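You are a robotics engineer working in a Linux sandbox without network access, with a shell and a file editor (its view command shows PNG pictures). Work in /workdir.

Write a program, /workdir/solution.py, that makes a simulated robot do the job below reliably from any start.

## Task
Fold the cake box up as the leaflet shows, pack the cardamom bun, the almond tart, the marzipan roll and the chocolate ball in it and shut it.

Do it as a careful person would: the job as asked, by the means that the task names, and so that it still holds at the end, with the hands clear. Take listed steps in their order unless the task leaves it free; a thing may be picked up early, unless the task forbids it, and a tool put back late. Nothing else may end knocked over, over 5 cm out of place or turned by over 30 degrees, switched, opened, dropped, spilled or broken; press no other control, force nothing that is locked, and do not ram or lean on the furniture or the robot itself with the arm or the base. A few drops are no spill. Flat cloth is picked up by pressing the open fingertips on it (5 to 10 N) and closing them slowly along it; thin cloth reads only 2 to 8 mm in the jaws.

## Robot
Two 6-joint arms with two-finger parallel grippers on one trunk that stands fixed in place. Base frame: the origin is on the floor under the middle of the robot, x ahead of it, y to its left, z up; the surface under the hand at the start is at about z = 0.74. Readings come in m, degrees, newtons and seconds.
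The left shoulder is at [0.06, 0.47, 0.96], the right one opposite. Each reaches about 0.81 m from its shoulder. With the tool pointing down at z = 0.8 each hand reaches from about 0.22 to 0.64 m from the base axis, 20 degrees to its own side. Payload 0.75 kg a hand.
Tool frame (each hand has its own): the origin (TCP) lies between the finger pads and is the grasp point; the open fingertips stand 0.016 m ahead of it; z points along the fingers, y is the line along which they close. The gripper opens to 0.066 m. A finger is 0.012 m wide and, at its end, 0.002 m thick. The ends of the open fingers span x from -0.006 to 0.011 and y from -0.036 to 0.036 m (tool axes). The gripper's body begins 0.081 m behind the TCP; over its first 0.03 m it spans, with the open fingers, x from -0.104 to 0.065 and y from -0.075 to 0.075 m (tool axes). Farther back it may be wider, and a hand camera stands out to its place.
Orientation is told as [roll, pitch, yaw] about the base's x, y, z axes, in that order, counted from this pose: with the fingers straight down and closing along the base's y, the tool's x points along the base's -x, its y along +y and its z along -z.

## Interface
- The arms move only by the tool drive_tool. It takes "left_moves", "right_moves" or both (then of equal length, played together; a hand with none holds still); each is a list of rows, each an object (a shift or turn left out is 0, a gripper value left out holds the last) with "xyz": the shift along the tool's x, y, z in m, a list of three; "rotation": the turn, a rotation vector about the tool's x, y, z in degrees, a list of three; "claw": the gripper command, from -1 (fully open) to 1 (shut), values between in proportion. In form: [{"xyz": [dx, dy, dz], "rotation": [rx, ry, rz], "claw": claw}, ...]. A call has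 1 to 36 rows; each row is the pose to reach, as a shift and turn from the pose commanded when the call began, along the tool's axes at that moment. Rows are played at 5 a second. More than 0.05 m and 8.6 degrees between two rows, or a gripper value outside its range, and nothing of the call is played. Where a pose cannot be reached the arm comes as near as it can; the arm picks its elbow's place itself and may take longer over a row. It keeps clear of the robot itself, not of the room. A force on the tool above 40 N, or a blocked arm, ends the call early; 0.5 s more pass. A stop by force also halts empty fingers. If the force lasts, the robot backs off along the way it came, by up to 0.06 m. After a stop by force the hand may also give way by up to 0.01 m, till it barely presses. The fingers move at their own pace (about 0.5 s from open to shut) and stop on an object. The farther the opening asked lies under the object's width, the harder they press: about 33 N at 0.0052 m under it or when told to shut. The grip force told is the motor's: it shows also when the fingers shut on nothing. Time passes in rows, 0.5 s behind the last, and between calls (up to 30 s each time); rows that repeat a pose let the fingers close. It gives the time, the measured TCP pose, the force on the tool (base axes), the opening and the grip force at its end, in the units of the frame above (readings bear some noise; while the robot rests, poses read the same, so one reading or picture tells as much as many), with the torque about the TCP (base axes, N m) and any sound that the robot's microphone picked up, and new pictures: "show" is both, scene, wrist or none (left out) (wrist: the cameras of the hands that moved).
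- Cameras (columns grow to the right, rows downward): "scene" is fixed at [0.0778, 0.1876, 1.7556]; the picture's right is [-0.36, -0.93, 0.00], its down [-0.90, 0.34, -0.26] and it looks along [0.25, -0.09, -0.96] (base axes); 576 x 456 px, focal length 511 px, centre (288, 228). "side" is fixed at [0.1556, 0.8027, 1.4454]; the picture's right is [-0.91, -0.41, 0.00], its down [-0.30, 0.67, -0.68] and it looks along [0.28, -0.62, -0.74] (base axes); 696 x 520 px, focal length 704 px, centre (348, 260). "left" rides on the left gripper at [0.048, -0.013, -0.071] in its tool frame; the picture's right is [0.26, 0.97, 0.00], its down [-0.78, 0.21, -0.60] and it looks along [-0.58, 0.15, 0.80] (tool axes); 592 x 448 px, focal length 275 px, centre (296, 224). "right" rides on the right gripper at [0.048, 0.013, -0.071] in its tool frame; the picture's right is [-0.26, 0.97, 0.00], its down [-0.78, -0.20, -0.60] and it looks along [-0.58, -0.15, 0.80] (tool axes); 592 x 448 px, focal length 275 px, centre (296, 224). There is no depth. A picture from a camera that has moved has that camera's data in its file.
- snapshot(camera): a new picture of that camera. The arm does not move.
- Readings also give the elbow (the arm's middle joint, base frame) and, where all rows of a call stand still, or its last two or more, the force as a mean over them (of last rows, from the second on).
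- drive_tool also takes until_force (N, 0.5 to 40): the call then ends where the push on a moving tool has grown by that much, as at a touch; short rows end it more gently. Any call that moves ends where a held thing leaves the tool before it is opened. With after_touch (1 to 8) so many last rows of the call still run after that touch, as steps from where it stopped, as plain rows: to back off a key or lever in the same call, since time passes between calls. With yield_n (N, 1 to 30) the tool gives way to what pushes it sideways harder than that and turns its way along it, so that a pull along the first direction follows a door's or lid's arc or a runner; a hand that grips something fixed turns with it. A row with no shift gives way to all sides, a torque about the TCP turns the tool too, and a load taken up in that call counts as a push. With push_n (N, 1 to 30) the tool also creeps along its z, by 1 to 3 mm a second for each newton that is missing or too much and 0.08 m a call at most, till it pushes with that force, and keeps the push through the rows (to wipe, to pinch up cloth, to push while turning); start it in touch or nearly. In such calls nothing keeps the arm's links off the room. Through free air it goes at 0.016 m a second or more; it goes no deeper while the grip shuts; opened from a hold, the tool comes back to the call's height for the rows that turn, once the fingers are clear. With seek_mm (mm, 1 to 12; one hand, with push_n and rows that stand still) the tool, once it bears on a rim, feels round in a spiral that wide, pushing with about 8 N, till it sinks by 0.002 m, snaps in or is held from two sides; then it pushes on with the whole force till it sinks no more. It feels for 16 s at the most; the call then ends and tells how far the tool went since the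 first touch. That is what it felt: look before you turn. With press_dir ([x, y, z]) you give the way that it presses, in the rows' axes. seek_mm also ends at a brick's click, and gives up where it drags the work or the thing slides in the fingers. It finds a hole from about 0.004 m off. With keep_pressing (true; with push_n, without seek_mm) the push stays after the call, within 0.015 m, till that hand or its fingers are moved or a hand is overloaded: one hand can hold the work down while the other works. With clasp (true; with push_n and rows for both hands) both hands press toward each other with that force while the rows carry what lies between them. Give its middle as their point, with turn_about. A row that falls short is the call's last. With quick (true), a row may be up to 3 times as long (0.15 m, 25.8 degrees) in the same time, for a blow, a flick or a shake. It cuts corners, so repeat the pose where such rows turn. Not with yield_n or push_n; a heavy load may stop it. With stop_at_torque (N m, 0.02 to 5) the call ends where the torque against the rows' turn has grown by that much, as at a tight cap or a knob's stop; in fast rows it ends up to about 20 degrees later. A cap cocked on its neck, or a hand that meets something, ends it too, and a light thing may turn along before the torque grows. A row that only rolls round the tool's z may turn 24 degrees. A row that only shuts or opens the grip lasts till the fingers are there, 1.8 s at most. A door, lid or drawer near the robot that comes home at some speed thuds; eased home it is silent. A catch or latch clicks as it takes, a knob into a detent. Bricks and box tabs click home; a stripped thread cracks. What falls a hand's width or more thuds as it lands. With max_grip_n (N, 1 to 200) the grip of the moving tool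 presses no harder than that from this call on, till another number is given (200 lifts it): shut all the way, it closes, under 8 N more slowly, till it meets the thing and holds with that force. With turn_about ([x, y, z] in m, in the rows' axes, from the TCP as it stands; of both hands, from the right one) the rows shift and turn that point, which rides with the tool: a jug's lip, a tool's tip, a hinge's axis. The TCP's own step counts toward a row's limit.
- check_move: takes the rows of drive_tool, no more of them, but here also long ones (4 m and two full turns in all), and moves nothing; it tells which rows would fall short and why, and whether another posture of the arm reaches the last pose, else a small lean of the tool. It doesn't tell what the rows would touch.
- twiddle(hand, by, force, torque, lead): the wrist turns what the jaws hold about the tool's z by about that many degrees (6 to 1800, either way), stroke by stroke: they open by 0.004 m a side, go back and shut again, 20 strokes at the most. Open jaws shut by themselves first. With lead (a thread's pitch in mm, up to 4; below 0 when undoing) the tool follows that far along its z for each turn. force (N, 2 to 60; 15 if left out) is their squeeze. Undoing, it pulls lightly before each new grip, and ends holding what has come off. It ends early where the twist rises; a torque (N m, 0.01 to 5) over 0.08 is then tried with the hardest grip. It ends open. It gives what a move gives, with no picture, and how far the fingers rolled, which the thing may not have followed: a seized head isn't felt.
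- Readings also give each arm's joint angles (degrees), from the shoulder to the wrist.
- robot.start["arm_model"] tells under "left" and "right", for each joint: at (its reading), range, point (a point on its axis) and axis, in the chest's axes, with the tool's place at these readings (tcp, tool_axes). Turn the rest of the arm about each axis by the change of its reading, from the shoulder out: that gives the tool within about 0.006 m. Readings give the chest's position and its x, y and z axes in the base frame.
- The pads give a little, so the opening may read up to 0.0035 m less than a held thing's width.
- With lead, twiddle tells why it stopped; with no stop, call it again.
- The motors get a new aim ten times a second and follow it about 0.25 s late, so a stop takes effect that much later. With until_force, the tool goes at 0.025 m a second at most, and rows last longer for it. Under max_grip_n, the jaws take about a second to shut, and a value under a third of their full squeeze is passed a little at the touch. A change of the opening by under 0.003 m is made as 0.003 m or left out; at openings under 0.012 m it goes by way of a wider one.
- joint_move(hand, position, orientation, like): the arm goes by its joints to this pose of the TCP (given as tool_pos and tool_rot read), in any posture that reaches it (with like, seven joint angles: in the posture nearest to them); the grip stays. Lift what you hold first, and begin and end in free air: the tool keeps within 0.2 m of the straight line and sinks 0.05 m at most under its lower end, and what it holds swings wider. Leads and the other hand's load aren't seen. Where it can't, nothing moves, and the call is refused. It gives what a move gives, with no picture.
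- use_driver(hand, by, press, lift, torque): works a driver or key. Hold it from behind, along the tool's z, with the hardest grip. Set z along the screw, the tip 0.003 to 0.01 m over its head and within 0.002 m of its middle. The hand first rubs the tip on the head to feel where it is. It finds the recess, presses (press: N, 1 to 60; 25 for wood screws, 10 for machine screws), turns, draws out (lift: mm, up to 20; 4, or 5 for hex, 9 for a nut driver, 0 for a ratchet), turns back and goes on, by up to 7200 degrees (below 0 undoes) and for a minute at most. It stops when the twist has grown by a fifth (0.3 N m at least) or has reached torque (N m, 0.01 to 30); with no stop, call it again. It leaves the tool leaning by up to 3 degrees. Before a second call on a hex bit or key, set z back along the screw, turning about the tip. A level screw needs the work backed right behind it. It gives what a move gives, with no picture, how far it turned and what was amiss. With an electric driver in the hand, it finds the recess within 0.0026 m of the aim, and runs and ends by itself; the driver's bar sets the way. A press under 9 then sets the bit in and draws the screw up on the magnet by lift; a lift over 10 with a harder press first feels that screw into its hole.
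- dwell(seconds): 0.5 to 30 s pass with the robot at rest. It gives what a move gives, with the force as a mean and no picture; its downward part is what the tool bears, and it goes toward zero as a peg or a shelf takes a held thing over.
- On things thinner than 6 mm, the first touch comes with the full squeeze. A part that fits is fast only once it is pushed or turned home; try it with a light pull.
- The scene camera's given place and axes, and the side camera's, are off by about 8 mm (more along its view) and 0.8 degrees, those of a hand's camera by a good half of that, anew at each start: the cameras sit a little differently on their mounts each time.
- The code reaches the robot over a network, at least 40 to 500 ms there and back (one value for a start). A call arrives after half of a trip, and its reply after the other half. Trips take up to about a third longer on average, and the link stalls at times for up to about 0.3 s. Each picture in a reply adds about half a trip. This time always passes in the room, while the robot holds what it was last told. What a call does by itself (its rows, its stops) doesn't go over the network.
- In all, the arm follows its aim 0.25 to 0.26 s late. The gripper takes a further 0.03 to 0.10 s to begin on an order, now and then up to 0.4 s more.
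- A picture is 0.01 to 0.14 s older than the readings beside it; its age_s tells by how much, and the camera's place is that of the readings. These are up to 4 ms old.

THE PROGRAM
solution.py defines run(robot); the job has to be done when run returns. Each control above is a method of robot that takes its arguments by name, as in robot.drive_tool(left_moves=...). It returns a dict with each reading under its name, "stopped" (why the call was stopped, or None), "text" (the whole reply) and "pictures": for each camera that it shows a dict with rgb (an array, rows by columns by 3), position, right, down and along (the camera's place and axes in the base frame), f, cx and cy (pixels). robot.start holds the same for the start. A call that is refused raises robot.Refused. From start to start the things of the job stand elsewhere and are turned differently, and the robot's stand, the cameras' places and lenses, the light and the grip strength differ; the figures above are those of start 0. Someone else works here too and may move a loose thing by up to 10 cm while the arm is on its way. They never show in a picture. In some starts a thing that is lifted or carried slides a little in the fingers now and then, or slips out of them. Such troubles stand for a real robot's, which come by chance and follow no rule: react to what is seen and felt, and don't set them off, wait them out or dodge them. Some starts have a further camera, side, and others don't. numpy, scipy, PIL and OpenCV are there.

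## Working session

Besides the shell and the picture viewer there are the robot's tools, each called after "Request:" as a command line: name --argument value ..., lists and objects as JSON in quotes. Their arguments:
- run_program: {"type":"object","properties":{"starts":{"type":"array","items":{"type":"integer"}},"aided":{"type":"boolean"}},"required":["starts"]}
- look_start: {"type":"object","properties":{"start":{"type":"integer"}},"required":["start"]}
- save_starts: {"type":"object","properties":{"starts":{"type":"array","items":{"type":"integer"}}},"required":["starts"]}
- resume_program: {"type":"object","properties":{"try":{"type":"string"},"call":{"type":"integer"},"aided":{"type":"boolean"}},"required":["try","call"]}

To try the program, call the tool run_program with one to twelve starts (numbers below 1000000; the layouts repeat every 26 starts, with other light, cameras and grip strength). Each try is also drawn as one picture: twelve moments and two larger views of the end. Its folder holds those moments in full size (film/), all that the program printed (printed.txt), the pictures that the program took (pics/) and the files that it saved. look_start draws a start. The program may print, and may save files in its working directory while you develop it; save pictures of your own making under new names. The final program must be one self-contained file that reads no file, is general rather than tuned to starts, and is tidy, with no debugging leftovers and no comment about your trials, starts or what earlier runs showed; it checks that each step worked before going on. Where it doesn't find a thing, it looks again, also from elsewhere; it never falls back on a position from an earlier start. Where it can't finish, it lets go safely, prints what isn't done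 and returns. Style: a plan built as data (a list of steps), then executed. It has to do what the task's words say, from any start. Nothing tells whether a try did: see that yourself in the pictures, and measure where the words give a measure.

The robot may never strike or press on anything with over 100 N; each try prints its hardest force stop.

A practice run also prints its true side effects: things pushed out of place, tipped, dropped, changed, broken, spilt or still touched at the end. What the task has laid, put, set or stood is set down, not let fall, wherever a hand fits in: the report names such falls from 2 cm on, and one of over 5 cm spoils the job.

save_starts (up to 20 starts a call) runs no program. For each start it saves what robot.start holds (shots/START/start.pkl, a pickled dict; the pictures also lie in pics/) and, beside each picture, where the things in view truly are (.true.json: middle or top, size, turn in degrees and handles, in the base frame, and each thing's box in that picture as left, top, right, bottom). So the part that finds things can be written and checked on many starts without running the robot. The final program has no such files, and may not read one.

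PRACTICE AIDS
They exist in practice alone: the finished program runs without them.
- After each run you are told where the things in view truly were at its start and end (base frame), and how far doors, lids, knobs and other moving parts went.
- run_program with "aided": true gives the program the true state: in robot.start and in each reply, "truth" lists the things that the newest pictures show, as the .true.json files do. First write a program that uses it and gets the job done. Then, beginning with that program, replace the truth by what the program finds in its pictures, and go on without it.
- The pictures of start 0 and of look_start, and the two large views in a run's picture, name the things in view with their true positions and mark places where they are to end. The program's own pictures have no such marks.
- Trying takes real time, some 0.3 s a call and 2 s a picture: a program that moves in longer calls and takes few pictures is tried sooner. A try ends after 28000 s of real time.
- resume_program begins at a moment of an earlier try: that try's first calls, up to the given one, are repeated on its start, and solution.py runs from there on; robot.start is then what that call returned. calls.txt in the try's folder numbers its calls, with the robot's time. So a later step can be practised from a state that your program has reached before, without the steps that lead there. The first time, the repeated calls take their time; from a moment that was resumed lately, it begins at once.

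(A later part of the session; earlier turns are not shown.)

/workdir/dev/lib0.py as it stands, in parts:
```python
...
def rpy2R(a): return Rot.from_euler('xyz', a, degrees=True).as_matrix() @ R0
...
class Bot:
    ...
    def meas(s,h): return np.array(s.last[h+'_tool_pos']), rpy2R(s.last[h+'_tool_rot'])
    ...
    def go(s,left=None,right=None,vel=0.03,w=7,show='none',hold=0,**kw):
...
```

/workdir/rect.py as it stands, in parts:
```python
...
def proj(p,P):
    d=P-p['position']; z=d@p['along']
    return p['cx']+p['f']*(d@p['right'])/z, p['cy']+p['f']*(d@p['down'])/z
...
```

Request:
run_program --starts '[3]' --aided true

```text
start 3: the program ran to its end; ended at 19 s after 18 calls; force stops 0; side effects: none; picture: runs/003_start3/film.png
truly, at the start (base frame, m): cake box middle [0.373, 0.099, 0.741], turned -2.0 degrees; cardamom bun middle [0.399, -0.226, 0.757], turned -41.0 degrees; cake box inside top [0.373, 0.101, 0.743], turned -2.0 degrees; almond tart middle [0.522, -0.211, 0.757], turned 43.0 degrees; marzipan roll middle [0.457, -0.153, 0.756], turned 54.0 degrees; chocolate ball middle [0.459, -0.283, 0.759], turned -41.0 degrees; cake tray middle [0.46, -0.217, 0.745], turned -41.0 degrees; cake box inner wall middle [0.368, -0.063, 0.741], turned to -0.0 degrees (shut 90.0, open 0.0); cake box left side middle [0.255, 0.103, 0.741], turned to -0.0 degrees (shut 90.0, open 0.0); cake box left front ear middle [0.252, 0.0, 0.741], turned to -0.0 degrees (shut 90.0, open 0.0); cake box wall top middle [0.369, -0.034, 0.741], turned to -0.0 degrees (shut 90.0, open 0.0); cake box front wall middle [0.37, -0.004, 0.741], turned to -0.0 degrees (shut 90.0, open 0.0); cake box left back ear middle [0.258, 0.205, 0.741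], turned to 0.0 degrees (shut 90.0, open 0.0); cake box right front ear middle [0.488, -0.006, 0.741], turned to -0.0 degrees (shut 90.0, open 0.0); cake box back wall middle [0.376, 0.203, 0.741], turned to -0.0 degrees (shut 90.0, open 0.0); cake box right side middle [0.491, 0.096, 0.741], turned to -0.0 degrees (shut 90.0, open 0.0)
truly, at the end (base frame, m): cake box middle [0.368, 0.101, 0.742], turned -2.0 degrees; cardamom bun middle [0.399, -0.226, 0.757], turned -41.0 degrees; cake box inside top [0.368, 0.103, 0.743], turned -2.0 degrees; almond tart middle [0.522, -0.211, 0.757], turned 43.0 degrees; marzipan roll middle [0.457, -0.153, 0.756], turned 54.0 degrees; chocolate ball middle [0.459, -0.283, 0.759], turned -41.0 degrees; cake box inner wall middle [0.364, -0.061, 0.742], turned to 0.0 degrees (shut 90.0, open 0.0); cake box wall top middle [0.364, -0.032, 0.742], turned to 0.0 degrees (shut 90.0, open 0.0); cake box front wall middle [0.365, -0.002, 0.742], turned to -0.0 degrees (shut 90.0, open 0.0); cake box right front ear middle [0.483, -0.005, 0.742], turned to 0.0 degrees (shut 90.0, open 0.0); cake tray middle [0.46, -0.217, 0.745], turned -41.0 degrees; cake box left front ear middle [0.247, 0.002, 0.742], turned to 0.0 degrees (shut 90.0, open 0.0); cake box back wall middle [0.371, 0.204, 0.742], turned to -0.0 degrees (shut 90.0, open 0.0); cake box lid middle [0.374, 0.302, 0.741], turned to 0.0 degrees (shut 90.0, open 0.0); cake box left lid wing middle [0.267, 0.309, 0.742], turned to 0.0 degrees (shut 90.0, open 0.0); cake box left back ear middle [0.253, 0.207, 0.742], turned to 0.0 degrees (shut 90.0, open 0.0)
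truly, parts that move: cake box inner wall turns from 90 (shut) to 0 (open) degrees: -0 at the start, -0 to -0 on the way, 0 at the end; cake box left side turns from 90 (shut) to 0 (open) degrees: -0 at the start, -0 to -0 on the way, -0 at the end; cake box left front ear turns from 90 (shut) to 0 (open) degrees: -0 at the start, -0 to -0 on the way, 0 at the end; cake box wall top turns from 90 (shut) to 0 (open) degrees: -0 at the start, -0 to -0 on the way, 0 at the end; cake box front wall turns from 90 (shut) to 0 (open) degrees: -0 at the start, -0 to -0 on the way, -0 at the end; cake box left back ear turns from 90 (shut) to 0 (open) degrees: 0 at the start, 0 to 0 on the way, 0 at the end; cake box right front ear turns from 90 (shut) to 0 (open) degrees: -0 at the start, -0 to -0 on the way, 0 at the end; cake box back wall turns from 90 (shut) to 0 (open) degrees: -0 at the start, -0 to -0 on the way, -0 at the end
': [-1.0, 0.03, 0.0], 'pivot': [0.247, 0.031, 0.742], 'now': 0.0, 'shut_open': [90.0, 0.0]}, 'cake box wall top': {'name': 'cake box wall top', 'centre': [0.364, -0.032, 0.742], 'moves': 'turns', 'axis': [-1.0, 0.03, 0.0], 'pivot': [0.365, -0.028, 0.742], 'now': 0.0, 'shut_open': [90.0, 0.0]}, 'cake box front wall': {'name': 'cake box front wall', 'centre': [0.365, -0.002, 0.742], 'moves': 'turns', 'axis': [-1.0, 0.03, 0.0], 'pivot': [0.366, 0.025, 0.742], 'now': -0.0, 'shut_open': [90.0, 0.0]}, 'cake box left back ear': {'name': 'cake box left back ear', 'centre': [0.253, 0.207, 0.742], 'handles': [[0.264, 0.229, 0.742]], 'moves': 'turns', 'axis': [1.0, -0.03, 0.0], 'pivot': [0.252, 0.178, 0.742], 'now': 0.0, 'shut_open': [90.0, 0.0]}, 'cake box right front ear': {'name': 'cake box right front ear', 'centre': [0.483, -0.005, 0.742], 'handles': [[0.478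, -0.027, 0.742]], 'moves': 'turns', 'axis': [-1.0, 0.03, 0.0], 'pivot': [0.485, 0.025, 0.742], 'now': 0.0, 'shut_open': [90.0, 0.0]}, 'cake box back wall': {'name': 'cake box back wall', 'centre': [0.371, 0.204, 0.742], 'moves': 'turns', 'axis': [1.0, -0.03, 0.0], 'pivot': [0.37, 0.178, 0.742], 'now': -0.0, 'shut_open': [90.0, 0.0]}, 'cake box right side': {'name': 'cake box right side', 'centre': [0.486, 0.098, 0.742], 'moves': 'turns', 'axis': [-0.03, -1.0, 0.0], 'pivot': [0.46, 0.099, 0.742], 'now': 0.0, 'shut_open': [90.0, 0.0]}, 'cake box right back ear': {'name': 'cake box right back ear', 'centre': [0.489, 0.2, 0.742], 'handles': [[0.486, 0.223, 0.742]], 'moves': 'turns', 'axis': [1.0, -0.03, 0.0], 'pivot': [0.489, 0.171, 0.742], 'now': 0.0, 'shut_open': [90.0, 0.0]}, 'cake box leaflet': {'name': 'cake box leaflet', 'centre': [0.738, 0.151, 0.873], 'size': [0.42, 0.193, 0.265], 'yaw': -99.0, 'tilt': 0, 'foot_top_z': [0.74, 1.005]}, 'cake box right lid wing': {'name': 'cake box right lid wing', 'centre': [0.481, 0.303, 0.741], 'handles': [[0.498, 0.315, 0.741]], 'moves': 'turns', 'axis': [-0.03, -1.0, 0.0], 'pivot': [0.461, 0.3, 0.741], 'now': 0.0, 'shut_open': [90.0, 0.0]}, 'cake box lid': {'name': 'cake box lid', 'centre': [0.374, 0.302, 0.741], 'moves': 'turns', 'axis': [1.0, -0.03, 0.0], 'pivot': [0.372, 0.231, 0.741], 'now': 0.0, 'shut_open': [90.0, 0.0]}, 'cake box left lid wing': {'name': 'cake box left lid wing', 'centre': [0.267, 0.309, 0.742], 'handles': [[0.251, 0.322, 0.742]], 'moves': 'turns', 'axis': [0.03, 1.0, 0.0], 'pivot': [0.287, 0.305, 0.741], 'now': 0.0, 'shut_open': [90.0, 0.0]}}
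```

```bash
cd /workdir; ls runs/003_start3 runs/003_start3/*/; cut -c1-400 runs/003_start3/printed.txt; cat runs/003_start3/calls.txt | cut -c1-200
```

```text
runs/003_start3:
calls.txt
film
film.png
pics
printed.txt
solution.py

runs/003_start3/film/:
00_0s.png
01_2s.png
02_2s.png
03_4s.png
04_9s.png
05_9s.png
06_15s.png
07_15s.png
08_15s.png
09_19s.png
10_19s.png
11_19s.png

runs/003_start3/pics/:
000_left.json
000_left.png
000_right.json
000_right.png
000_scene.json
000_scene.png
000_side.json
000_side.png
001_left.json
001_left.png
001_scene.json
001_scene.png
002_left.json
002_left.png
002_scene.json
002_scene.png
014_left.json
014_left.png
015_side.json
015_side.png
016_scene.json
016_scene.png
019_left.json
019_left.png
019_right.json
019_right.png
019_scene.json
019_scene.png
020_side.json
020_side.png
[0.373 0.099 0.74 ] [[ 0.9996  0.0273  0.    ]
 [-0.0273  0.9996 -0.    ]
 [-0.      0.      1.    ]] /workdir/runs/003_start3 ['.link', 'solution.py', 'printed.txt', 'pics']
1 left t 2.0 pos [0.3735 0.096  0.8988] err [ 0.5 -3.   8.8] [-0.7 -0.5  0.2] F [1.8, -2.6, 5.8] w 0.0659 0.1  rt 1.8
time_s: 2.0
left_tool_pos: [0.3735, 0.096, 0.8988]
left_tool_rot: [-0.7, -0.5, -1.4]
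left_ft_force: [1.8, -2.6, 5.8]
left_ft_torque: [0.34, 0.15, 0.01]
left_width: 0.0659
left_finger_force: 0.1
left_joint angles: [50.0, 29.6, 0.0, 78.5, 0.1, 71.1, 48.5]
left_elbow: [0.1889, 0.317, 1.1919]
right_tool_pos: [0.4226, -0.2488, 0.9895]
right_tool_rot: [-0.4, 0.5, 0.1]
right_ft_force: [2.2, 1.3, 2.1]
right_ft_torque: [-0.1, 0.26, 0.04]
right_width: 0.0659
right_finger_force: 0.0
right_joint angles: [31.4, 14.0, 0.0, 85.0, -0.1, 81.6, 31.3]
right_elbow: [0.171, -0.402, 1.2371]
left joints allow a turn about the tool's z of: [220.0, -120.0]
chest position: [0.0001, 0.0001, 0.96]
chest axes: [[1.0, 0.0, 0.0], [0.0, 1.0, 0.0], [0.0, 0.0, 1.0]]
dict_keys(['stopped', 'text', 'time_s', 'left_tool_pos', 'left_tool_rot', 'left_ft_force', 'left_ft_torque', 'left_width', 'left_finger_force', 'left_joint angles', 'left_elbow', 'right_tool_pos', 'right_tool_rot', 'right_ft_force', 'right_ft_torque', 'right_width', 'right_finger_force', 'right_joint angles', 'right_elbow', "left joints allow a turn about the tool's z of", 'chest position', 'chest
2 left t 4.1 pos [0.5285 0.0937 0.8041] err [-14.4  -0.7   4.1] [0.  0.8 0.1] F [-11.5, 9.1, 1.1] w 0.0 24.1  rt 1.7
3 left t 5.5 pos [0.5314 0.0919 0.7834] err [-11.5  -2.5  13.4] [-0.7 -0.1 -0. ] F [1.6, -1.1, 3.8] w 0.0 23.9  rt 0.9
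4 left t 6.7 pos [0.5299 0.093  0.7712] err [-13.   -1.4   9.2] [-0.7 -0.1  0.1] F [7.0, -5.7, 3.3] w 0.0 23.7  rt 0.7
5 left t 7.9 pos [0.5296 0.0937 0.7668] err [-13.3  -0.7   8.8] [-0.7 -0.1  0.1] F [7.8, -6.7, 2.5] w 0.0 23.8  rt 0.8
6 left t 9.1 pos [0.5301 0.0928 0.766 ] err [-12.8  -1.6  12. ] [-0.9 -0.4  0.1] F [4.8, -5.2, 3.9] w 0.0 24.6  rt 0.8
7 left t 9.9 pos [0.53   0.0929 0.7657] err [-12.9  -1.5  15.7] [-0.9 -0.3  0.1] F [4.3, -4.3, 2.8] w 0.0 23.9  rt 0.6
8 left t 11.1 pos [0.5297 0.0932 0.7619] err [-13.2  -1.2  15.9] [-0.9 -0.3  0.1] F [5.8, -5.5, 4.0] w 0.0 23.8  rt 0.8
9 left t 12.2 pos [0.53   0.0932 0.7586] err [-12.9  -1.2  16.6] [-0.9 -0.4  0.1] F [1.5, -0.9, 3.9] w 0.0 24.0  rt 0.7
10 left t 13.4 pos [0.5295 0.0935 0.7566] err [-13.4  -0.9  18.6] [-1.  -0.4  0.1] F [15.4, -11.5, 9.7] w 0.0 24.4  rt 0.8
11 left t 14.6 pos [0.5296 0.0935 0.7566] err [-13.3  -0.9  22.6] [-1.  -0.5  0.1] F [15.0, -11.8, 12.3] w 0.0 24.1  rt 0.9
12 left t 16.2 pos [0.5233 0.0986 0.7856] err [-19.6   4.2 -14.4] [0.8 1.9 0.1] F [-1.7, 1.8, -7.1] w 0.0 23.7  rt 1.1
right hand would fall short: row 1 (row 1: joint 2 at its end (1 is at the shoulder); short by 0.108 m and 0.0 degrees; no clear posture reaches the last pose from here)
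13 left t 18.6 pos [0.3648 0.2485 0.9427] err [-12.3  -0.4   2.7] [-0.4  0.3  0.1] F [9.4, -7.6, -1.0] w 0.0659 0.0  rt 2.3
13 right t 18.6 pos [ 0.3716 -0.0998  0.8083] err [4.1 1.1 8.3] [ 0.1 -1.1  0.1] F [3.5, 0.6, 4.4] w 0.0 23.8  rt 2.3
time_s: 18.6
left_tool_pos: [0.3648, 0.2485, 0.9427]
left_tool_rot: [-0.4, 0.3, -1.5]
left_ft_force: [9.4, -7.6, -1.0]
left_ft_torque: [-0.19, -0.38, -0.01]
left_width: 0.0659
left_finger_force: 0.0
left_joint angles: [35.7, 7.2, 0.0, 103.8, 0.6, 69.0, 34.0]
left_elbow: [0.138, 0.414, 1.2501]
right_tool_pos: [0.3716, -0.0998, 0.8083]
right_tool_rot: [40.1, -0.1, -1.1]
right_ft_force: [3.5, 0.6, 4.4]
right_ft_torque: [0.05, 0.16, 0.21]
right_width: 0.0
right_finger_force: 23.8
right_joint angles: [38.0, 29.6, 0.0, 110.5, 70.5, 32.1, -20.7]
right_elbow: [0.218, -0.347, 1.191]
left joints allow a turn about the tool's z of: [200.0, -140.0]
right joints allow a turn about the tool's z of: [190.0, -150.0]
chest position: [0.0001, 0.0001, 0.96]
chest axes: [[1.0, 0.0, 0.0], [0.0, 1.0, 0.0], [0.0, 0.0, 1.0]]
  ANG {} [0.368, 0.101, 0.742] -2.0 0
{'cake box': {'name': 'cake box', 'centre': [0.368, 0.101, 0.742], 'size': [0.183, 0.153, 0.003], 'yaw': -2.0, 'tilt': 0, 'foot_top_z': [0.74, 0.743]}, 'cardamom bun': {'name': 'cardamom bun', 'centre': [0.399, -0.226, 0.757], 'size': [0.054, 0.054, 0.026], 'yaw': -41.0, 'tilt': 0, 'foot_top_z': [0.744, 0.77]}, 'cake box inside': {'name': 'cake box inside', 'top': [0.368, 0.103, 0.743], 'size': [0
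1 2.0 s drive_tool
2 4.1 s drive_tool
3 5.5 s drive_tool
4 6.7 s drive_tool
5 7.9 s drive_tool
6 9.1 s drive_tool
7 9.9 s drive_tool
8 11.1 s drive_tool
9 12.2 s drive_tool
10 13.4 s drive_tool
11 14.6 s drive_tool
12 14.7 s snapshot
13 14.8 s snapshot
14 14.9 s snapshot
15 16.2 s drive_tool
16 16.2 s check_move
17 18.6 s drive_tool
18 18.8 s snapshot
```

View /workdir/runs/003_start3/film.png

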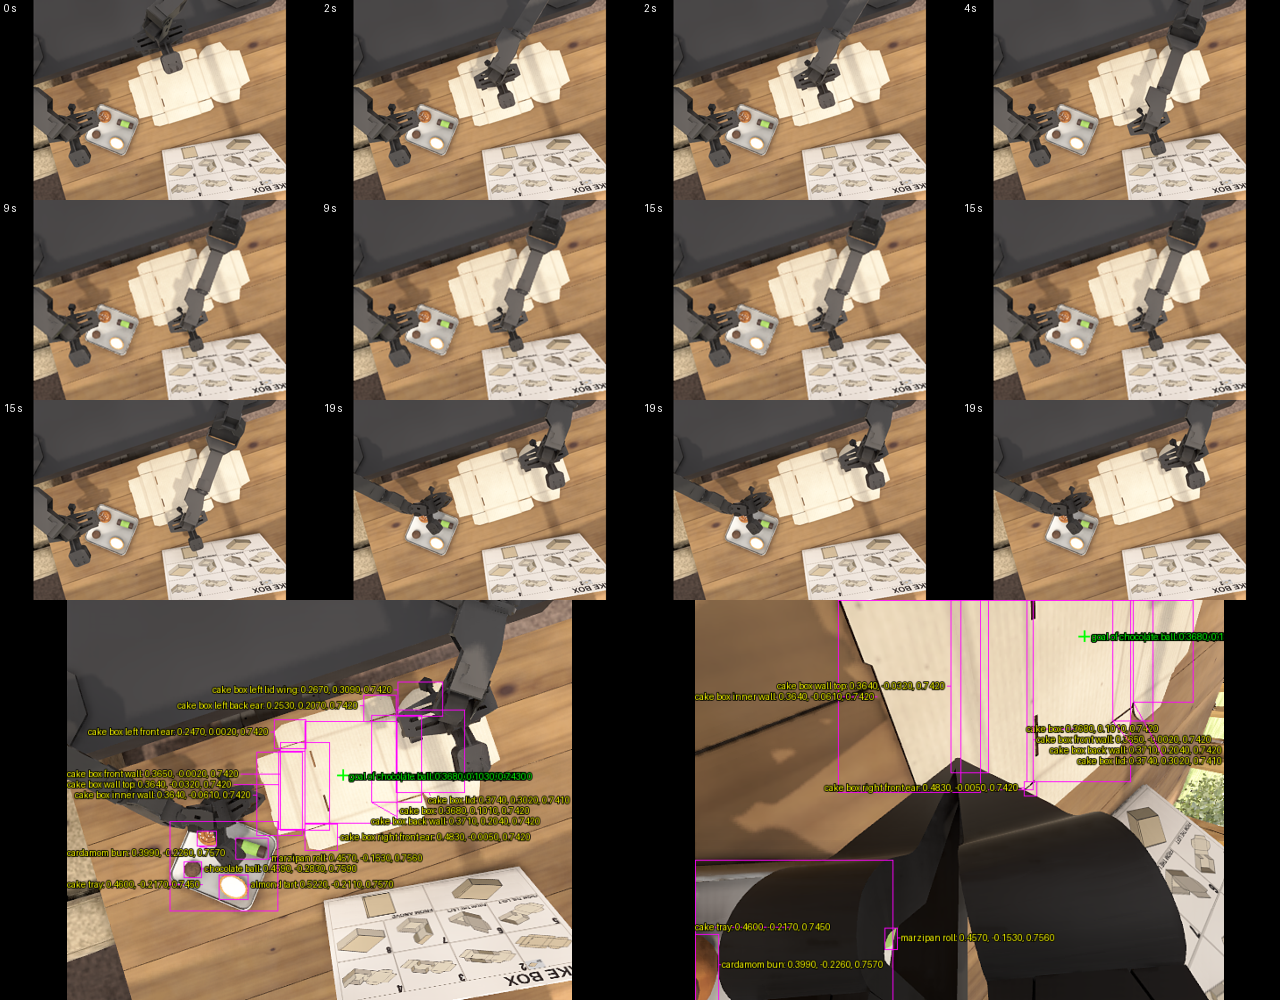

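```bash
cd /workdir; cat > dev/mont.py <<'E'
import sys,os
from PIL import Image, ImageDraw
def mont(files,out='v/a.png',cols=None,W=592):
    cols=cols or (3 if len(files)>4 else 2 if len(files)>1 else 1)
    H=int(W*0.77); rows=(len(files)+cols-1)//cols
    M=Image.new('RGB',(W*cols,H*rows))
    for i,f in enumerate(files):
        im=Image.open(f).convert('RGB'); k=min(W/im.width,H/im.height); im=im.resize((int(im.width*k),int(im.height*k)),Image.LANCZOS)
        ImageDraw.Draw(im).text((3,3),os.path.basename(f),fill=(255,0,0)); M.paste(im,((i%cols)*W,(i//cols)*H))
    M.save(out)
if __name__=='__main__':
    a=sys.argv[1:]; W=592; cols=None
    if a[0].isdigit(): W=int(a.pop(0))
    if a[0].isdigit(): cols=int(a.pop(0))
    mont(a,W=W,cols=cols)
E
python3 dev/mont.py runs/003_start3/pics/{001_left,002_left,014_left,015_side}.png
```

```text
(no output)
```

View /workdir/v/a.png

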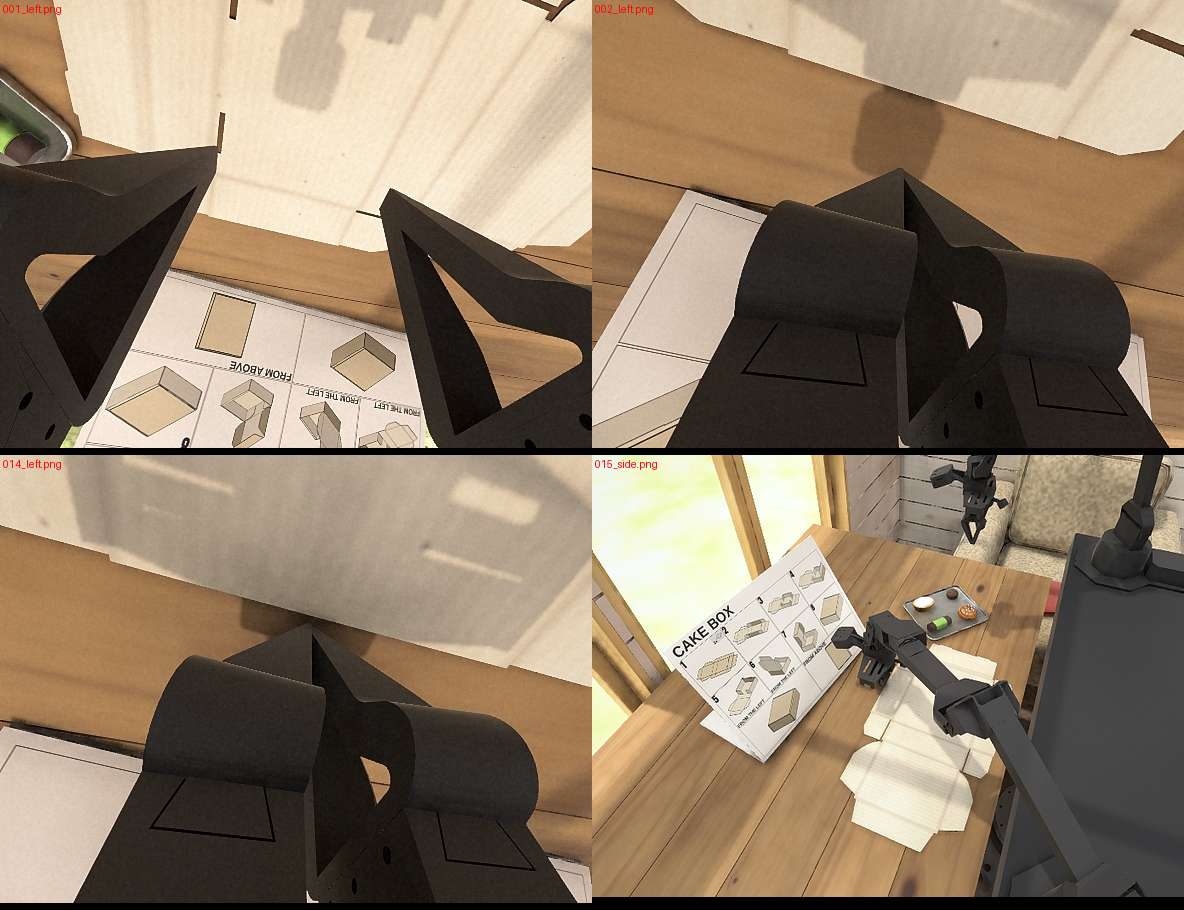

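```bash
cd /workdir; cat >> dev/lib0.py <<'E'
def Rx(a): c,s=np.cos(a),np.sin(a); return np.array([[1,0,0],[0,c,-s],[0,s,c]])
def Ry(a): c,s=np.cos(a),np.sin(a); return np.array([[c,0,s],[0,1,0],[-s,0,c]])
def Rz(a): c,s=np.cos(a),np.sin(a); return np.array([[c,-s,0],[s,c,0],[0,0,1]])
RT=np.array([[0,0,1],[0,1,0],[-1,0,0.]])
SH={'left':np.array([0.06,0.47,0.96]),'right':np.array([0.06,-0.47,0.96])}
SG={'left':np.array([-1,1,1,-1,1,-1.]),'right':np.ones(6)}
LU=np.hypot(0.3,0.05955); AU=np.arctan2(0.05955,0.3); LF=0.3; LT=0.1998
def qread(h,r):
    j=np.radians(np.array(r[h+'_joint angles'])[[0,1,3,4,5,6]])*SG[h]; return j
def fk(h,q,jac=False):
    A=Rz(q[0]); e=SH[h]+A@Ry(q[1])@[0.05955,0,0.3]; F=A@Ry(q[1]+q[2]-np.pi/2); w=e+F[:,0]*LF
    G=F@Rx(q[3]); H=G@Ry(q[4]); R=H@Rx(q[5])@RT; p=w+R[:,2]*LT
    if not jac: return p,R
    ax=[np.array([0,0,1.]),A[:,1],A[:,1],F[:,0],G[:,1],H[:,0]]; pt=[SH[h],SH[h],e,w,w,w]
    return np.array([np.r_[np.cross(a,p-o),a] for a,o in zip(ax,pt)]).T
def ik(h,p,R,near):
    w=p-R[:,2]*LT-SH[h]; a=np.arctan2(w[1],w[0]); r=np.hypot(w[0],w[1]); d=np.linalg.norm(w)
    if d>LU+LF-1e-4: return None
    b=np.arctan2(r,w[2])-np.arccos((LU**2+d*d-LF**2)/(2*LU*d)); el=np.pi-np.arccos((LU**2+LF**2-d*d)/(2*LU*LF))
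    q2=b-AU; q3=el+AU
    M=(Rz(a)@Ry(q2+q3-np.pi/2)).T@R@RT.T
    best=None
    for sg in (1,-1):
        q5=sg*np.arccos(np.clip(M[0,0],-1,1)); q4=np.arctan2(sg*M[1,0],-sg*M[2,0]); q6=np.arctan2(sg*M[0,1],sg*M[0,2])
        q=np.array([a,q2,q3,q4,q5,q6])
        if best is None or np.abs(q-near).sum()<np.abs(best-near).sum(): best=q
    return best
E
cat > dev/e2.py <<'E'
def run(robot):
    b=Bot(robot); b.verbose=False; log=[]
    q={h:ik(h,*b.cmd[h],qread(h,robot.start)) for h in ('left','right')}
    for h in q: print(np.degrees(q[h]-qread(h,robot.start)))
    def move(dq,n=None,hold=0):
        wy={}
        n=n or int(np.ceil(np.abs(dq).max()/3))
        for h in q:
            d=np.radians(dq)*SG[h]
            wy[h]=[fk(h,q[h]+d*i/n) for i in range(1,n+1)]; q[h]=q[h]+d
        r=b.go(**wy,hold=hold,vel=0.049,w=8.5)
        log.append((dq,{h:q[h].copy() for h in q},{k:v for k,v in r.items() if k not in('pictures','truth')}))
        print(r['time_s'],dq,*[np.round(np.degrees(ik(h,*b.meas(h),q[h])-q[h])*SG[h],2) for h in q])
    move(np.array([-10,0,0,0,0,0.]))
    for j in range(6):
        e=np.eye(6)[j]
        for d in [-6,6,-1,-1,-1,-1,4]: move(e*d)
    move(np.array([0,0,0,0,0,0.]),n=5)
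    for k in range(3):
        move(np.array([-6,-6,-6,-6,-6,-6.]),n=[4,8,20][k]); move(np.array([6,6,6,6,6,6.]),n=[4,8,20][k])
    pickle.dump(log,open('log.pkl','wb'))
E
cat dev/lib0.py dev/e2.py > solution.py
```

```text
(no output)
```

Request:
run_program --starts '[3,20]' --aided true

```text
start 3: the program ran to its end; ended at 57 s after 50 calls; force stops 0; side effects: none; picture: runs/004_start3/film.png
truly, at the start (base frame, m): cake box middle [0.373, 0.099, 0.741], turned -2.0 degrees; cardamom bun middle [0.399, -0.226, 0.757], turned -41.0 degrees; cake box inside top [0.373, 0.101, 0.743], turned -2.0 degrees; almond tart middle [0.522, -0.211, 0.757], turned 43.0 degrees; marzipan roll middle [0.457, -0.153, 0.756], turned 54.0 degrees; chocolate ball middle [0.459, -0.283, 0.759], turned -41.0 degrees; cake tray middle [0.46, -0.217, 0.745], turned -41.0 degrees; cake box inner wall middle [0.368, -0.063, 0.741], turned to -0.0 degrees (shut 90.0, open 0.0); cake box left side middle [0.255, 0.103, 0.741], turned to -0.0 degrees (shut 90.0, open 0.0); cake box left front ear middle [0.252, 0.0, 0.741], turned to -0.0 degrees (shut 90.0, open 0.0); cake box wall top middle [0.369, -0.034, 0.741], turned to -0.0 degrees (shut 90.0, open 0.0); cake box front wall middle [0.37, -0.004, 0.741], turned to -0.0 degrees (shut 90.0, open 0.0); cake box left back ear middle [0.258, 0.205, 0.741], turned to 0.0 degrees (shut 90.0, open 0.0); cake box right front ear middle [0.488, -0.006, 0.741], turned to -0.0 degrees (shut 90.0, open 0.0); cake box back wall middle [0.376, 0.203, 0.741], turned to -0.0 degrees (shut 90.0, open 0.0); cake box right side middle [0.491, 0.096, 0.741], turned to -0.0 degrees (shut 90.0, open 0.0)
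truly, at the end (base frame, m): cake box middle [0.373, 0.099, 0.741], turned -2.0 degrees; cardamom bun middle [0.399, -0.226, 0.757], turned -41.0 degrees; cake box inside top [0.373, 0.101, 0.743], turned -2.0 degrees; almond tart middle [0.522, -0.211, 0.757], turned 43.0 degrees; marzipan roll middle [0.457, -0.153, 0.756], turned 54.0 degrees; chocolate ball middle [0.459, -0.283, 0.759], turned -41.0 degrees; cake tray middle [0.46, -0.217, 0.745], turned -41.0 degrees; cake box left side middle [0.255, 0.103, 0.741], turned to -0.0 degrees (shut 90.0, open 0.0); cake box back wall middle [0.376, 0.203, 0.741], turned to -0.0 degrees (shut 90.0, open 0.0); cake box front wall middle [0.37, -0.004, 0.741], turned to -0.0 degrees (shut 90.0, open 0.0); cake box left back ear middle [0.258, 0.205, 0.741], turned to 0.0 degrees (shut 90.0, open 0.0); cake box right side middle [0.491, 0.096, 0.741], turned to -0.0 degrees (shut 90.0, open 0.0); cake box left front ear middle [0.252, 0.0, 0.741], turned to -0.0 degrees (shut 90.0, open 0.0); cake box wall top middle [0.369, -0.034, 0.741], turned to -0.0 degrees (shut 90.0, open 0.0); cake box right back ear middle [0.494, 0.199, 0.741], turned to 0.0 degrees (shut 90.0, open 0.0); cake box inner wall middle [0.368, -0.063, 0.741], turned to -0.0 degrees (shut 90.0, open 0.0)
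truly, parts that move: cake box inner wall turns from 90 (shut) to 0 (open) degrees: -0 at the start, -0 to -0 on the way, -0 at the end; cake box left side turns from 90 (shut) to 0 (open) degrees: -0 at the start, -0 to -0 on the way, -0 at the end; cake box left front ear turns from 90 (shut) to 0 (open) degrees: -0 at the start, -0 to -0 on the way, -0 at the end; cake box wall top turns from 90 (shut) to 0 (open) degrees: -0 at the start, -0 to -0 on the way, -0 at the end; cake box front wall turns from 90 (shut) to 0 (open) degrees: -0 at the start, -0 to -0 on the way, -0 at the end; cake box left back ear turns from 90 (shut) to 0 (open) degrees: 0 at the start, 0 to 0 on the way, 0 at the end; cake box right front ear turns from 90 (shut) to 0 (open) degrees: -0 at the start, -0 to -0 on the way, -0 at the end; cake box back wall turns from 90 (shut) to 0 (open) degrees: -0 at the start, -0 to -0 on the way, -0 at the end
-0. -1. -0. -0.] [-0.16 -0.41  0.04  0.35 -0.05 -0.1 ] [-0.15 -0.57  0.06  0.5  -0.11 -0.26]
25.4 [-0. -0. -0. -1. -0. -0.] [-0.19 -0.45  0.23  0.31 -0.2  -0.14] [-0.18 -0.47 -0.05  0.56  0.1  -0.24]
26.4 [0. 0. 0. 4. 0. 0.] [-0.15 -0.42  0.22 -0.12 -0.21 -0.06] [-0.15 -0.53 -0.02  0.05  0.05 -0.06]
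27.5 [-0. -0. -0. -0. -6. -0.] [-0.17 -0.4   0.19  0.13  0.22 -0.05] [-0.19 -0.56  0.05  0.32  0.47 -0.17]
28.5 [0. 0. 0. 0. 6. 0.] [-0.17 -0.46  0.24  0.17 -0.49 -0.04] [-0.11 -0.5   0.01  0.12 -0.29 -0.03]
29.2 [-0. -0. -0. -0. -1. -0.] [-0.2  -0.45  0.27  0.15 -0.11 -0.08] [-0.14 -0.43 -0.04  0.17  0.2  -0.06]
30.1 [-0. -0. -0. -0. -1. -0.] [-0.17 -0.4   0.23  0.17  0.43 -0.05] [-0.17 -0.49  0.02  0.09  0.31 -0.09]
30.9 [-0. -0. -0. -0. -1. -0.] [-0.19 -0.44  0.28  0.19 -0.06 -0.09] [-0.14 -0.43 -0.07  0.02  0.44 -0.06]
31.8 [-0. -0. -0. -0. -1. -0.] [-0.14 -0.43  0.26  0.22  0.28 -0.04] [-0.16 -0.42  0.01  0.13  0.01 -0.03]
32.8 [0. 0. 0. 0. 4. 0.] [-0.21 -0.45  0.3   0.21 -0.42 -0.08] [-0.16 -0.45 -0.02  0.2  -0.36 -0.09]
33.8 [-0. -0. -0. -0. -0. -6.] [-0.19 -0.41  0.31  0.15 -0.25  0.13] [-0.12 -0.37 -0.06  0.25 -0.07  0.14]
34.9 [0. 0. 0. 0. 0. 6.] [-0.16 -0.41  0.4   0.05 -0.3  -0.55] [-0.14 -0.42  0.06  0.27 -0.15 -0.38]
35.7 [-0. -0. -0. -0. -0. -1.] [-0.14 -0.41  0.4   0.05 -0.3   0.37] [-0.14 -0.41  0.07  0.27 -0.17  0.03]
36.5 [-0. -0. -0. -0. -0. -1.] [-0.17 -0.37  0.33  0.13 -0.22  0.14] [-0.15 -0.41  0.09  0.27 -0.18  0.02]
37.2 [-0. -0. -0. -0. -0. -1.] [-0.18 -0.35  0.31  0.12 -0.21  0.04] [-0.15 -0.41  0.09  0.26 -0.18  0.22]
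38.0 [-0. -0. -0. -0. -0. -1.] [-0.17 -0.33  0.28  0.11 -0.2   0.25] [-0.14 -0.41  0.1   0.26 -0.19 -0.08]
39.0 [0. 0. 0. 0. 0. 4.] [-0.15 -0.4   0.37  0.06 -0.29 -0.44] [-0.13 -0.38  0.07  0.24 -0.06 -0.46]
40.6 [0. 0. 0. 0. 0. 0.] [-0.15 -0.44  0.47  0.06 -0.35 -0.44] [-0.13 -0.34 -0.01  0.24 -0.02 -0.46]
42.0 [-6. -6. -6. -6. -6. -6.] [-0.15  1.36  0.43  0.58  0.48  0.01] [-0.08  1.3   0.61  0.7   0.4  -0.19]
43.4 [6. 6. 6. 6. 6. 6.] [-0.31 -0.97 -0.1  -0.19 -0.64 -0.34] [-0.34 -0.77 -0.42  0.07 -0.25 -0.45]
45.6 [-6. -6. -6. -6. -6. -6.] [-0.19  1.08  0.86  0.62  0.03 -0.33] [-0.07  1.21  0.8   0.58  0.13 -0.05]
47.8 [6. 6. 6. 6. 6. 6.] [-0.25 -0.95 -0.07 -0.2  -0.47 -0.48] [-0.38 -0.62 -0.64  0.08  0.04 -0.29]
52.3 [-6. -6. -6. -6. -6. -6.] [-0.15  1.19  0.69  0.56  0.25  0.01] [-0.03  1.38  0.39  0.57  0.38 -0.03]
56.9 [6. 6. 6. 6. 6. 6.] [-0.24 -0.87 -0.17 -0.17 -0.31 -0.17] [-0.27 -0.75 -0.36 -0.06 -0.15 -0.06]

start 20: the program ran to its end; ended at 68 s after 50 calls; force stops 0; side effects: none; picture: runs/004_start20/film.png
truly, at the start (base frame, m): cake box middle [0.445, 0.101, 0.741], turned -2.0 degrees; cardamom bun middle [0.516, -0.186, 0.757], turned 178.0 degrees; cake box inside top [0.445, 0.103, 0.743], turned -2.0 degrees; almond tart middle [0.429, -0.275, 0.757], turned -98.0 degrees; marzipan roll middle [0.516, -0.279, 0.756], turned -87.0 degrees; chocolate ball middle [0.433, -0.18, 0.759], turned 178.0 degrees; cake box left side middle [0.327, 0.105, 0.741], turned to -0.0 degrees (shut 90.0, open 0.0); cake box left front ear middle [0.324, 0.002, 0.741], turned to -0.0 degrees (shut 90.0, open 0.0); cake tray middle [0.474, -0.232, 0.745], turned 178.0 degrees; cake box front wall middle [0.442, -0.002, 0.741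], turned to -0.0 degrees (shut 90.0, open 0.0); cake box wall top middle [0.441, -0.032, 0.741], turned to -0.0 degrees (shut 90.0, open 0.0); cake box left back ear middle [0.33, 0.207, 0.741], turned to 0.0 degrees (shut 90.0, open 0.0); cake box inner wall middle [0.44, -0.062, 0.741], turned to -0.0 degrees (shut 90.0, open 0.0); cake box back wall middle [0.448, 0.204, 0.741], turned to -0.0 degrees (shut 90.0, open 0.0); cake box right side middle [0.563, 0.097, 0.741], turned to -0.0 degrees (shut 90.0, open 0.0); cake box right front ear middle [0.56, -0.005, 0.741], turned to -0.0 degrees (shut 90.0, open 0.0)
truly, at the end (base frame, m): cake box middle [0.445, 0.101, 0.741], turned -2.0 degrees; cardamom bun middle [0.516, -0.186, 0.757], turned 178.0 degrees; cake box inside top [0.445, 0.103, 0.743], turned -2.0 degrees; almond tart middle [0.429, -0.275, 0.757], turned -98.0 degrees; marzipan roll middle [0.516, -0.279, 0.756], turned -87.0 degrees; chocolate ball middle [0.433, -0.18, 0.759], turned 178.0 degrees; cake box back wall middle [0.448, 0.204, 0.741], turned to -0.0 degrees (shut 90.0, open 0.0); cake box left side middle [0.327, 0.105, 0.741], turned to -0.0 degrees (shut 90.0, open 0.0); cake box left back ear middle [0.33, 0.207, 0.741], turned to 0.0 degrees (shut 90.0, open 0.0); cake box front wall middle [0.442, -0.002, 0.741], turned to -0.0 degrees (shut 90.0, open 0.0); cake box right side middle [0.563, 0.097, 0.741], turned to -0.0 degrees (shut 90.0, open 0.0); cake box right back ear middle [0.566, 0.2, 0.741], turned to 0.0 degrees (shut 90.0, open 0.0); cake box left front ear middle [0.324, 0.002, 0.741], turned to -0.0 degrees (shut 90.0, open 0.0); cake box wall top middle [0.441, -0.032, 0.741], turned to -0.0 degrees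 (shut 90.0, open 0.0); cake tray middle [0.474, -0.232, 0.745], turned 178.0 degrees; cake box lid middle [0.451, 0.302, 0.741], turned to 0.0 degrees (shut 90.0, open 0.0)
truly, parts that move: cake box left side turns from 90 (shut) to 0 (open) degrees: -0 at the start, -0 to -0 on the way, -0 at the end; cake box left front ear turns from 90 (shut) to 0 (open) degrees: -0 at the start, -0 to -0 on the way, -0 at the end; cake box front wall turns from 90 (shut) to 0 (open) degrees: -0 at the start, -0 to -0 on the way, -0 at the end; cake box wall top turns from 90 (shut) to 0 (open) degrees: -0 at the start, -0 to -0 on the way, -0 at the end; cake box left back ear turns from 90 (shut) to 0 (open) degrees: 0 at the start, 0 to 0 on the way, 0 at the end; cake box inner wall turns from 90 (shut) to 0 (open) degrees: -0 at the start, -0 to -0 on the way, -0 at the end; cake box back wall turns from 90 (shut) to 0 (open) degrees: -0 at the start, -0 to -0 on the way, -0 at the end; cake box right side turns from 90 (shut) to 0 (open) degrees: -0 at the start, -0 to -0 on the way, -0 at the end
. -0. -0. -1. -0. -0.] [-0.1  -0.15  0.09  0.36  0.13 -0.13] [-0.13 -0.4  -0.04  0.56  0.01 -0.2 ]
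31.6 [-0. -0. -0. -1. -0. -0.] [-0.08 -0.16  0.13  0.38  0.27 -0.1 ] [-0.11 -0.4  -0.03  0.6   0.05 -0.18]
32.8 [0. 0. 0. 4. 0. 0.] [-0.06 -0.08  0.06  0.14 -0.   -0.26] [-0.12 -0.36  0.01  0.17 -0.03 -0.24]
34.0 [-0. -0. -0. -0. -6. -0.] [-0.1  -0.16  0.14  0.27  0.67 -0.28] [-0.13 -0.33 -0.04  0.31  0.42 -0.27]
35.2 [0. 0. 0. 0. 6. 0.] [-0.11 -0.15  0.08  0.25 -0.11 -0.3 ] [-0.12 -0.37  0.01  0.28 -0.29 -0.14]
36.2 [-0. -0. -0. -0. -1. -0.] [-0.07 -0.12 -0.15  0.26  0.22 -0.27] [-0.16 -0.34 -0.03  0.31  0.27 -0.19]
37.3 [-0. -0. -0. -0. -1. -0.] [-0.13 -0.18  0.01  0.12  0.28 -0.33] [-0.18 -0.3  -0.03  0.22  0.2  -0.21]
38.3 [-0. -0. -0. -0. -1. -0.] [-0.12 -0.01 -0.29  0.32  0.45 -0.23] [-0.24 -0.31 -0.02  0.31  0.07 -0.21]
39.4 [-0. -0. -0. -0. -1. -0.] [-0.12 -0.1   0.02  0.1   0.34 -0.25] [-0.27 -0.35  0.07  0.33  0.27 -0.25]
40.6 [0. 0. 0. 0. 4. 0.] [-0.13 -0.11  0.07  0.27 -0.5  -0.32] [-0.26 -0.3  -0.01  0.33 -0.47 -0.29]
41.8 [-0. -0. -0. -0. -0. -6.] [-0.09 -0.1   0.08  0.17 -0.43  0.22] [-0.19 -0.29  0.03  0.24 -0.14  0.29]
43.0 [0. 0. 0. 0. 0. 6.] [-0.1  -0.08  0.09  0.15 -0.39 -0.49] [-0.19 -0.26  0.02  0.39 -0.12 -0.93]
44.1 [-0. -0. -0. -0. -0. -1.] [-0.13 -0.07  0.06  0.15 -0.37  0.28] [-0.21 -0.33  0.3   0.38 -0.34 -0.24]
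45.2 [-0. -0. -0. -0. -0. -1.] [-0.11 -0.06  0.05  0.08 -0.3   0.49] [-0.23 -0.28  0.25  0.41 -0.23 -0.27]
46.3 [-0. -0. -0. -0. -0. -1.] [-0.07 -0.11  0.13  0.02 -0.1   0.23] [-0.23 -0.27  0.26  0.41 -0.24 -0.06]
47.4 [-0. -0. -0. -0. -0. -1.] [-0.1  -0.14  0.19  0.29 -0.16  0.11] [-0.23 -0.25  0.23  0.4  -0.23 -0.06]
48.6 [0. 0. 0. 0. 0. 4.] [-0.09 -0.15  0.04  0.14  0.09 -0.29] [-0.24 -0.28  0.3   0.42 -0.29 -0.87]
50.5 [0. 0. 0. 0. 0. 0.] [-0.12 -0.18  0.12  0.19 -0.03 -0.31] [-0.25 -0.29  0.32  0.42 -0.31 -0.89]
52.1 [-6. -6. -6. -6. -6. -6.] [0.05 1.16 0.89 0.57 0.43 0.21] [-0.09  1.41  0.5   0.64  0.23 -0.06]
53.9 [6. 6. 6. 6. 6. 6.] [-0.12 -1.16  0.41  0.21 -0.58 -0.11] [ 0.08 -0.63 -0.4   0.11 -0.31  0.07]
56.3 [-6. -6. -6. -6. -6. -6.] [-0.08  1.51  0.32  0.72  0.63  0.17] [-0.16  1.55  0.39  0.69  0.38 -0.04]
58.7 [6. 6. 6. 6. 6. 6.] [-0.25 -0.97 -0.04  0.07 -0.3  -0.34] [-0.34 -1.03  0.26  0.08 -0.66 -0.55]
63.5 [-6. -6. -6. -6. -6. -6.] [-0.12  1.36  0.61  0.63  0.34 -0.07] [-0.12  1.28  0.71  0.69  0.03  0.01]
68.3 [6. 6. 6. 6. 6. 6.] [-0.17 -0.88 -0.22  0.07 -0.2  -0.07] [-0.3  -0.8  -0.17  0.24 -0.31 -0.42]
```

```bash
cd /workdir; cat > dev/a1.py <<'E'
exec(open('dev/lib0.py').read())
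np.set_printoptions(precision=2)
log=pickle.load(open('runs/004_start3/log.pkl','rb'))
for dq,q,r in log[:24]+log[-7:]:
    h='left'
    qm=ik(h,np.array(r[h+'_tool_pos']),rpy2R(r[h+'_tool_rot']),q[h]); qr=qread(h,r)
    J=fk(h,qm,True); tau=J.T@np.r_[r[h+'_ft_force'],r[h+'_ft_torque']]
    print(r['time_s'],dq.astype(int),np.degrees(qm-q[h])*SG[h],np.round(np.degrees(qr-qm),1),tau*SG[h])
E
python3 dev/a1.py
```

```text
1.4 [-10   0   0   0   0   0] [-0.08  0.27 -0.15  0.26  0.02 -0.25] [-0.   0.   0.  -0.   0.   0.1] [ 0.07 -1.05 -1.92 -0.06 -1.01  0.05]
2.4 [-6  0  0  0  0  0] [-0.09  0.44 -0.09  0.38 -0.01 -0.34] [-0.1 -0.   0.1  0.  -0.  -0. ] [ 0.04 -1.4  -3.68  0.11 -2.16 -0.01]
3.4 [6 0 0 0 0 0] [-0.43  0.23  0.26  0.3  -0.21 -0.2 ] [ 0.   0.1 -0.1  0.   0.1  0. ] [-0.45  0.63  0.2  -0.32 -0.02 -0.03]
4.1 [-1  0  0  0  0  0] [ 0.    0.26  0.18  0.3  -0.16 -0.26] [ 0.  0. -0.  0.  0. -0.] [ 0.25  0.25 -0.28  0.1  -0.21  0.04]
4.9 [-1  0  0  0  0  0] [-0.1   0.28  0.2   0.3  -0.19 -0.26] [ 0.   0.  -0.   0.   0.1  0.1] [ 0.51 -0.91 -2.67  0.19 -1.57  0.05]
5.8 [-1  0  0  0  0  0] [-0.07  0.33  0.09  0.35 -0.22 -0.32] [-0.  -0.   0.1  0.1 -0.   0. ] [ 0.16 -0.64 -2.65 -0.03 -1.69  0.04]
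6.6 [-1  0  0  0  0  0] [-0.07  0.28  0.28  0.35 -0.37 -0.23] [-0.   0.  -0.1 -0.   0.   0.1] [ 0.02 -1.   -2.64 -0.05 -1.52  0.03]
7.6 [4 0 0 0 0 0] [-0.4   0.25  0.29  0.21 -0.31 -0.07] [ 0.  -0.1  0.1  0.  -0.   0.1] [-0.22 -0.14 -0.88 -0.15 -0.63  0.06]
8.6 [ 0 -6  0  0  0  0] [-0.33  1.2   0.4   0.31 -0.24 -0.13] [ 0.   0.1 -0.1 -0.1  0.1  0.1] [-0.04  1.71 -0.22 -0.03 -1.42  0.01]
9.6 [0 6 0 0 0 0] [-0.19 -0.84  0.12  0.22 -0.08 -0.06] [ 0.  -0.1  0.1 -0.1 -0.   0.1] [ 0.08  0.42  2.75 -0.03  2.15  0.01]
10.3 [ 0 -1  0  0  0  0] [-0.22  0.4   0.16  0.29 -0.09 -0.08] [ 0.   0.1 -0.1 -0.1  0.2  0. ] [-0.01  0.47  0.31 -0.    0.06  0.  ]
11.1 [ 0 -1  0  0  0  0] [-0.22  1.41  0.09  0.29 -0.02 -0.08] [ 0.  -0.  -0.  -0.1  0.1  0. ] [ 0.05  1.52 -0.68  0.06 -1.41 -0.01]
11.9 [ 0 -1  0  0  0  0] [-0.26  1.6   0.04  0.37  0.08 -0.11] [-0. -0.  0. -0. -0.  0.] [-0.18  2.59  1.1  -0.13 -0.69  0.04]
12.7 [ 0 -1  0  0  0  0] [-0.23  1.46  0.02  0.34  0.07 -0.08] [ 0.  0. -0. -0.  0.  0.] [ 0.08  1.37 -0.86 -0.04 -1.61  0.05]
13.7 [0 4 0 0 0 0] [-0.21 -0.84 -0.01  0.3   0.1  -0.06] [ 0.   0.  -0.   0.  -0.   0.1] [-0.05 -0.88  0.54  0.03  1.24  0.  ]
14.7 [ 0  0 -6  0  0  0] [-0.25 -0.56  0.62  0.31  0.05 -0.09] [-0.   0.1 -0.  -0.1  0.   0. ] [-0.44  1.92  4.7  -0.28  3.18  0.02]
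15.6 [0 0 6 0 0 0] [-0.24 -0.56 -0.45  0.23 -0.   -0.1 ] [ 0.   0.1  0.  -0.1 -0.   0. ] [-0.01 -2.36 -2.34  0.01 -0.45 -0.05]
16.5 [ 0  0 -1  0  0  0] [-0.22 -0.53  0.24  0.24  0.04 -0.08] [ 0.   0.  -0.1 -0.   0.   0. ] [ 0.03  1.22  3.96  0.07  2.63 -0.04]
17.5 [ 0  0 -1  0  0  0] [-0.2  -0.5   0.06  0.24  0.17 -0.07] [ 0.  -0.   0.  -0.  -0.   0.1] [ 0.2   0.96  3.72  0.09  2.7  -0.  ]
18.3 [ 0  0 -1  0  0  0] [-0.24 -0.45  0.22  0.32  0.2  -0.11] [-0.  -0.1  0.1  0.  -0.   0. ] [-0.07  1.93  5.03 -0.07  3.28  0.03]
19.1 [ 0  0 -1  0  0  0] [-0.23 -0.41  0.45  0.21  0.29 -0.13] [ 0.   0.   0.1 -0.1 -0.1  0. ] [ 0.34  2.08  4.37  0.25  3.03 -0.02]
20.1 [0 0 4 0 0 0] [-0.21 -0.47 -0.4   0.18 -0.06 -0.08] [ 0.  -0.  -0.  -0.1  0.   0. ] [-0.1  -1.76 -2.48 -0.04 -1.35 -0.02]
21.1 [ 0  0  0 -6  0  0] [-0.16 -0.51 -0.06  0.43 -0.19 -0.12] [ 0.1  0.  -0.1 -0.   0.1  0. ] [-0.28 -0.7  -0.32 -0.04  0.04 -0.01]
22.0 [0 0 0 6 0 0] [-0.2  -0.48 -0.11 -0.02  0.01 -0.1 ] [-0.1  0.1 -0.   0.  -0.   0. ] [ 0.02 -1.37 -1.87 -0.05 -0.76  0.03]
40.6 [0 0 0 0 0 0] [-0.15 -0.44  0.47  0.06 -0.35 -0.44] [-0.   0.  -0.1 -0.   0.1  0.1] [-0.33 -1.13 -1.38 -0.04 -0.48 -0.03]
42.0 [-6 -6 -6 -6 -6 -6] [-0.15  1.36  0.43  0.58  0.48  0.01] [-0.   0.  -0.1 -0.1  0.1  0. ] [0.1  3.3  2.29 0.28 0.56 0.02]
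43.4 [6 6 6 6 6 6] [-0.31 -0.97 -0.1  -0.19 -0.64 -0.34] [ 0.   0.1 -0.  -0.1  0.   0.1] [-0.18 -1.96 -1.72 -0.2  -0.65 -0.04]
45.6 [-6 -6 -6 -6 -6 -6] [-0.19  1.08  0.86  0.62  0.03 -0.33] [ 0.   0.  -0.1 -0.1  0.  -0. ] [ 0.23  3.01  1.99  0.27  0.33 -0.01]
47.8 [6 6 6 6 6 6] [-0.25 -0.95 -0.07 -0.2  -0.47 -0.48] [-0.   0.  -0.1  0.   0.   0.1] [ 0.01 -2.2  -2.02 -0.1  -0.78 -0.03]
52.3 [-6 -6 -6 -6 -6 -6] [-0.15  1.19  0.69  0.56  0.25  0.01] [-0.  0. -0. -0.  0.  0.] [0.64 3.07 1.93 0.39 0.32 0.  ]
56.9 [6 6 6 6 6 6] [-0.24 -0.87 -0.17 -0.17 -0.31 -0.17] [-0.  -0.   0.1 -0.  -0.   0.1] [-0.11 -2.28 -1.89 -0.18 -0.61 -0.04]
```

```bash
cd /workdir; cat > dev/a2.py <<'E'
import sys; sys.path.insert(0,'.')
from rect import *
outs=[]
for s,c in [(4,'scene'),(12,'side'),(13,'scene'),(9,'side')]:
    d=pickle.load(open(f'shots/{s}/start.pkl','rb')); p=d['pictures'][c]; im=p['rgb'].copy()
    im=(255*(im/255.)**0.6).astype('u1')
    im=cv2.resize(im,None,fx=1.3,fy=1.3,interpolation=cv2.INTER_CUBIC)
    for x,z,col in [(0.16,0.833,(255,0,0)),(0.16,0.79,(0,255,0))]:
        P=np.array([[x,y,z] for y in np.arange(-0.6,0.61,0.05)])
        u,v=proj(p,P)
        for a,b in zip(u,v): cv2.circle(im,(int(a*1.3),int(b*1.3)),2,col,-1)
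    M=np.zeros((680,900,3),'u1'); M[:im.shape[0],:min(900,im.shape[1])]=im[:680,:900]; outs.append(M)
Image.fromarray(np.vstack([np.hstack(outs[:2]),np.hstack(outs[2:])])).save('v/a.png')
E
python3 dev/a2.py
```

```text
(no output)
```

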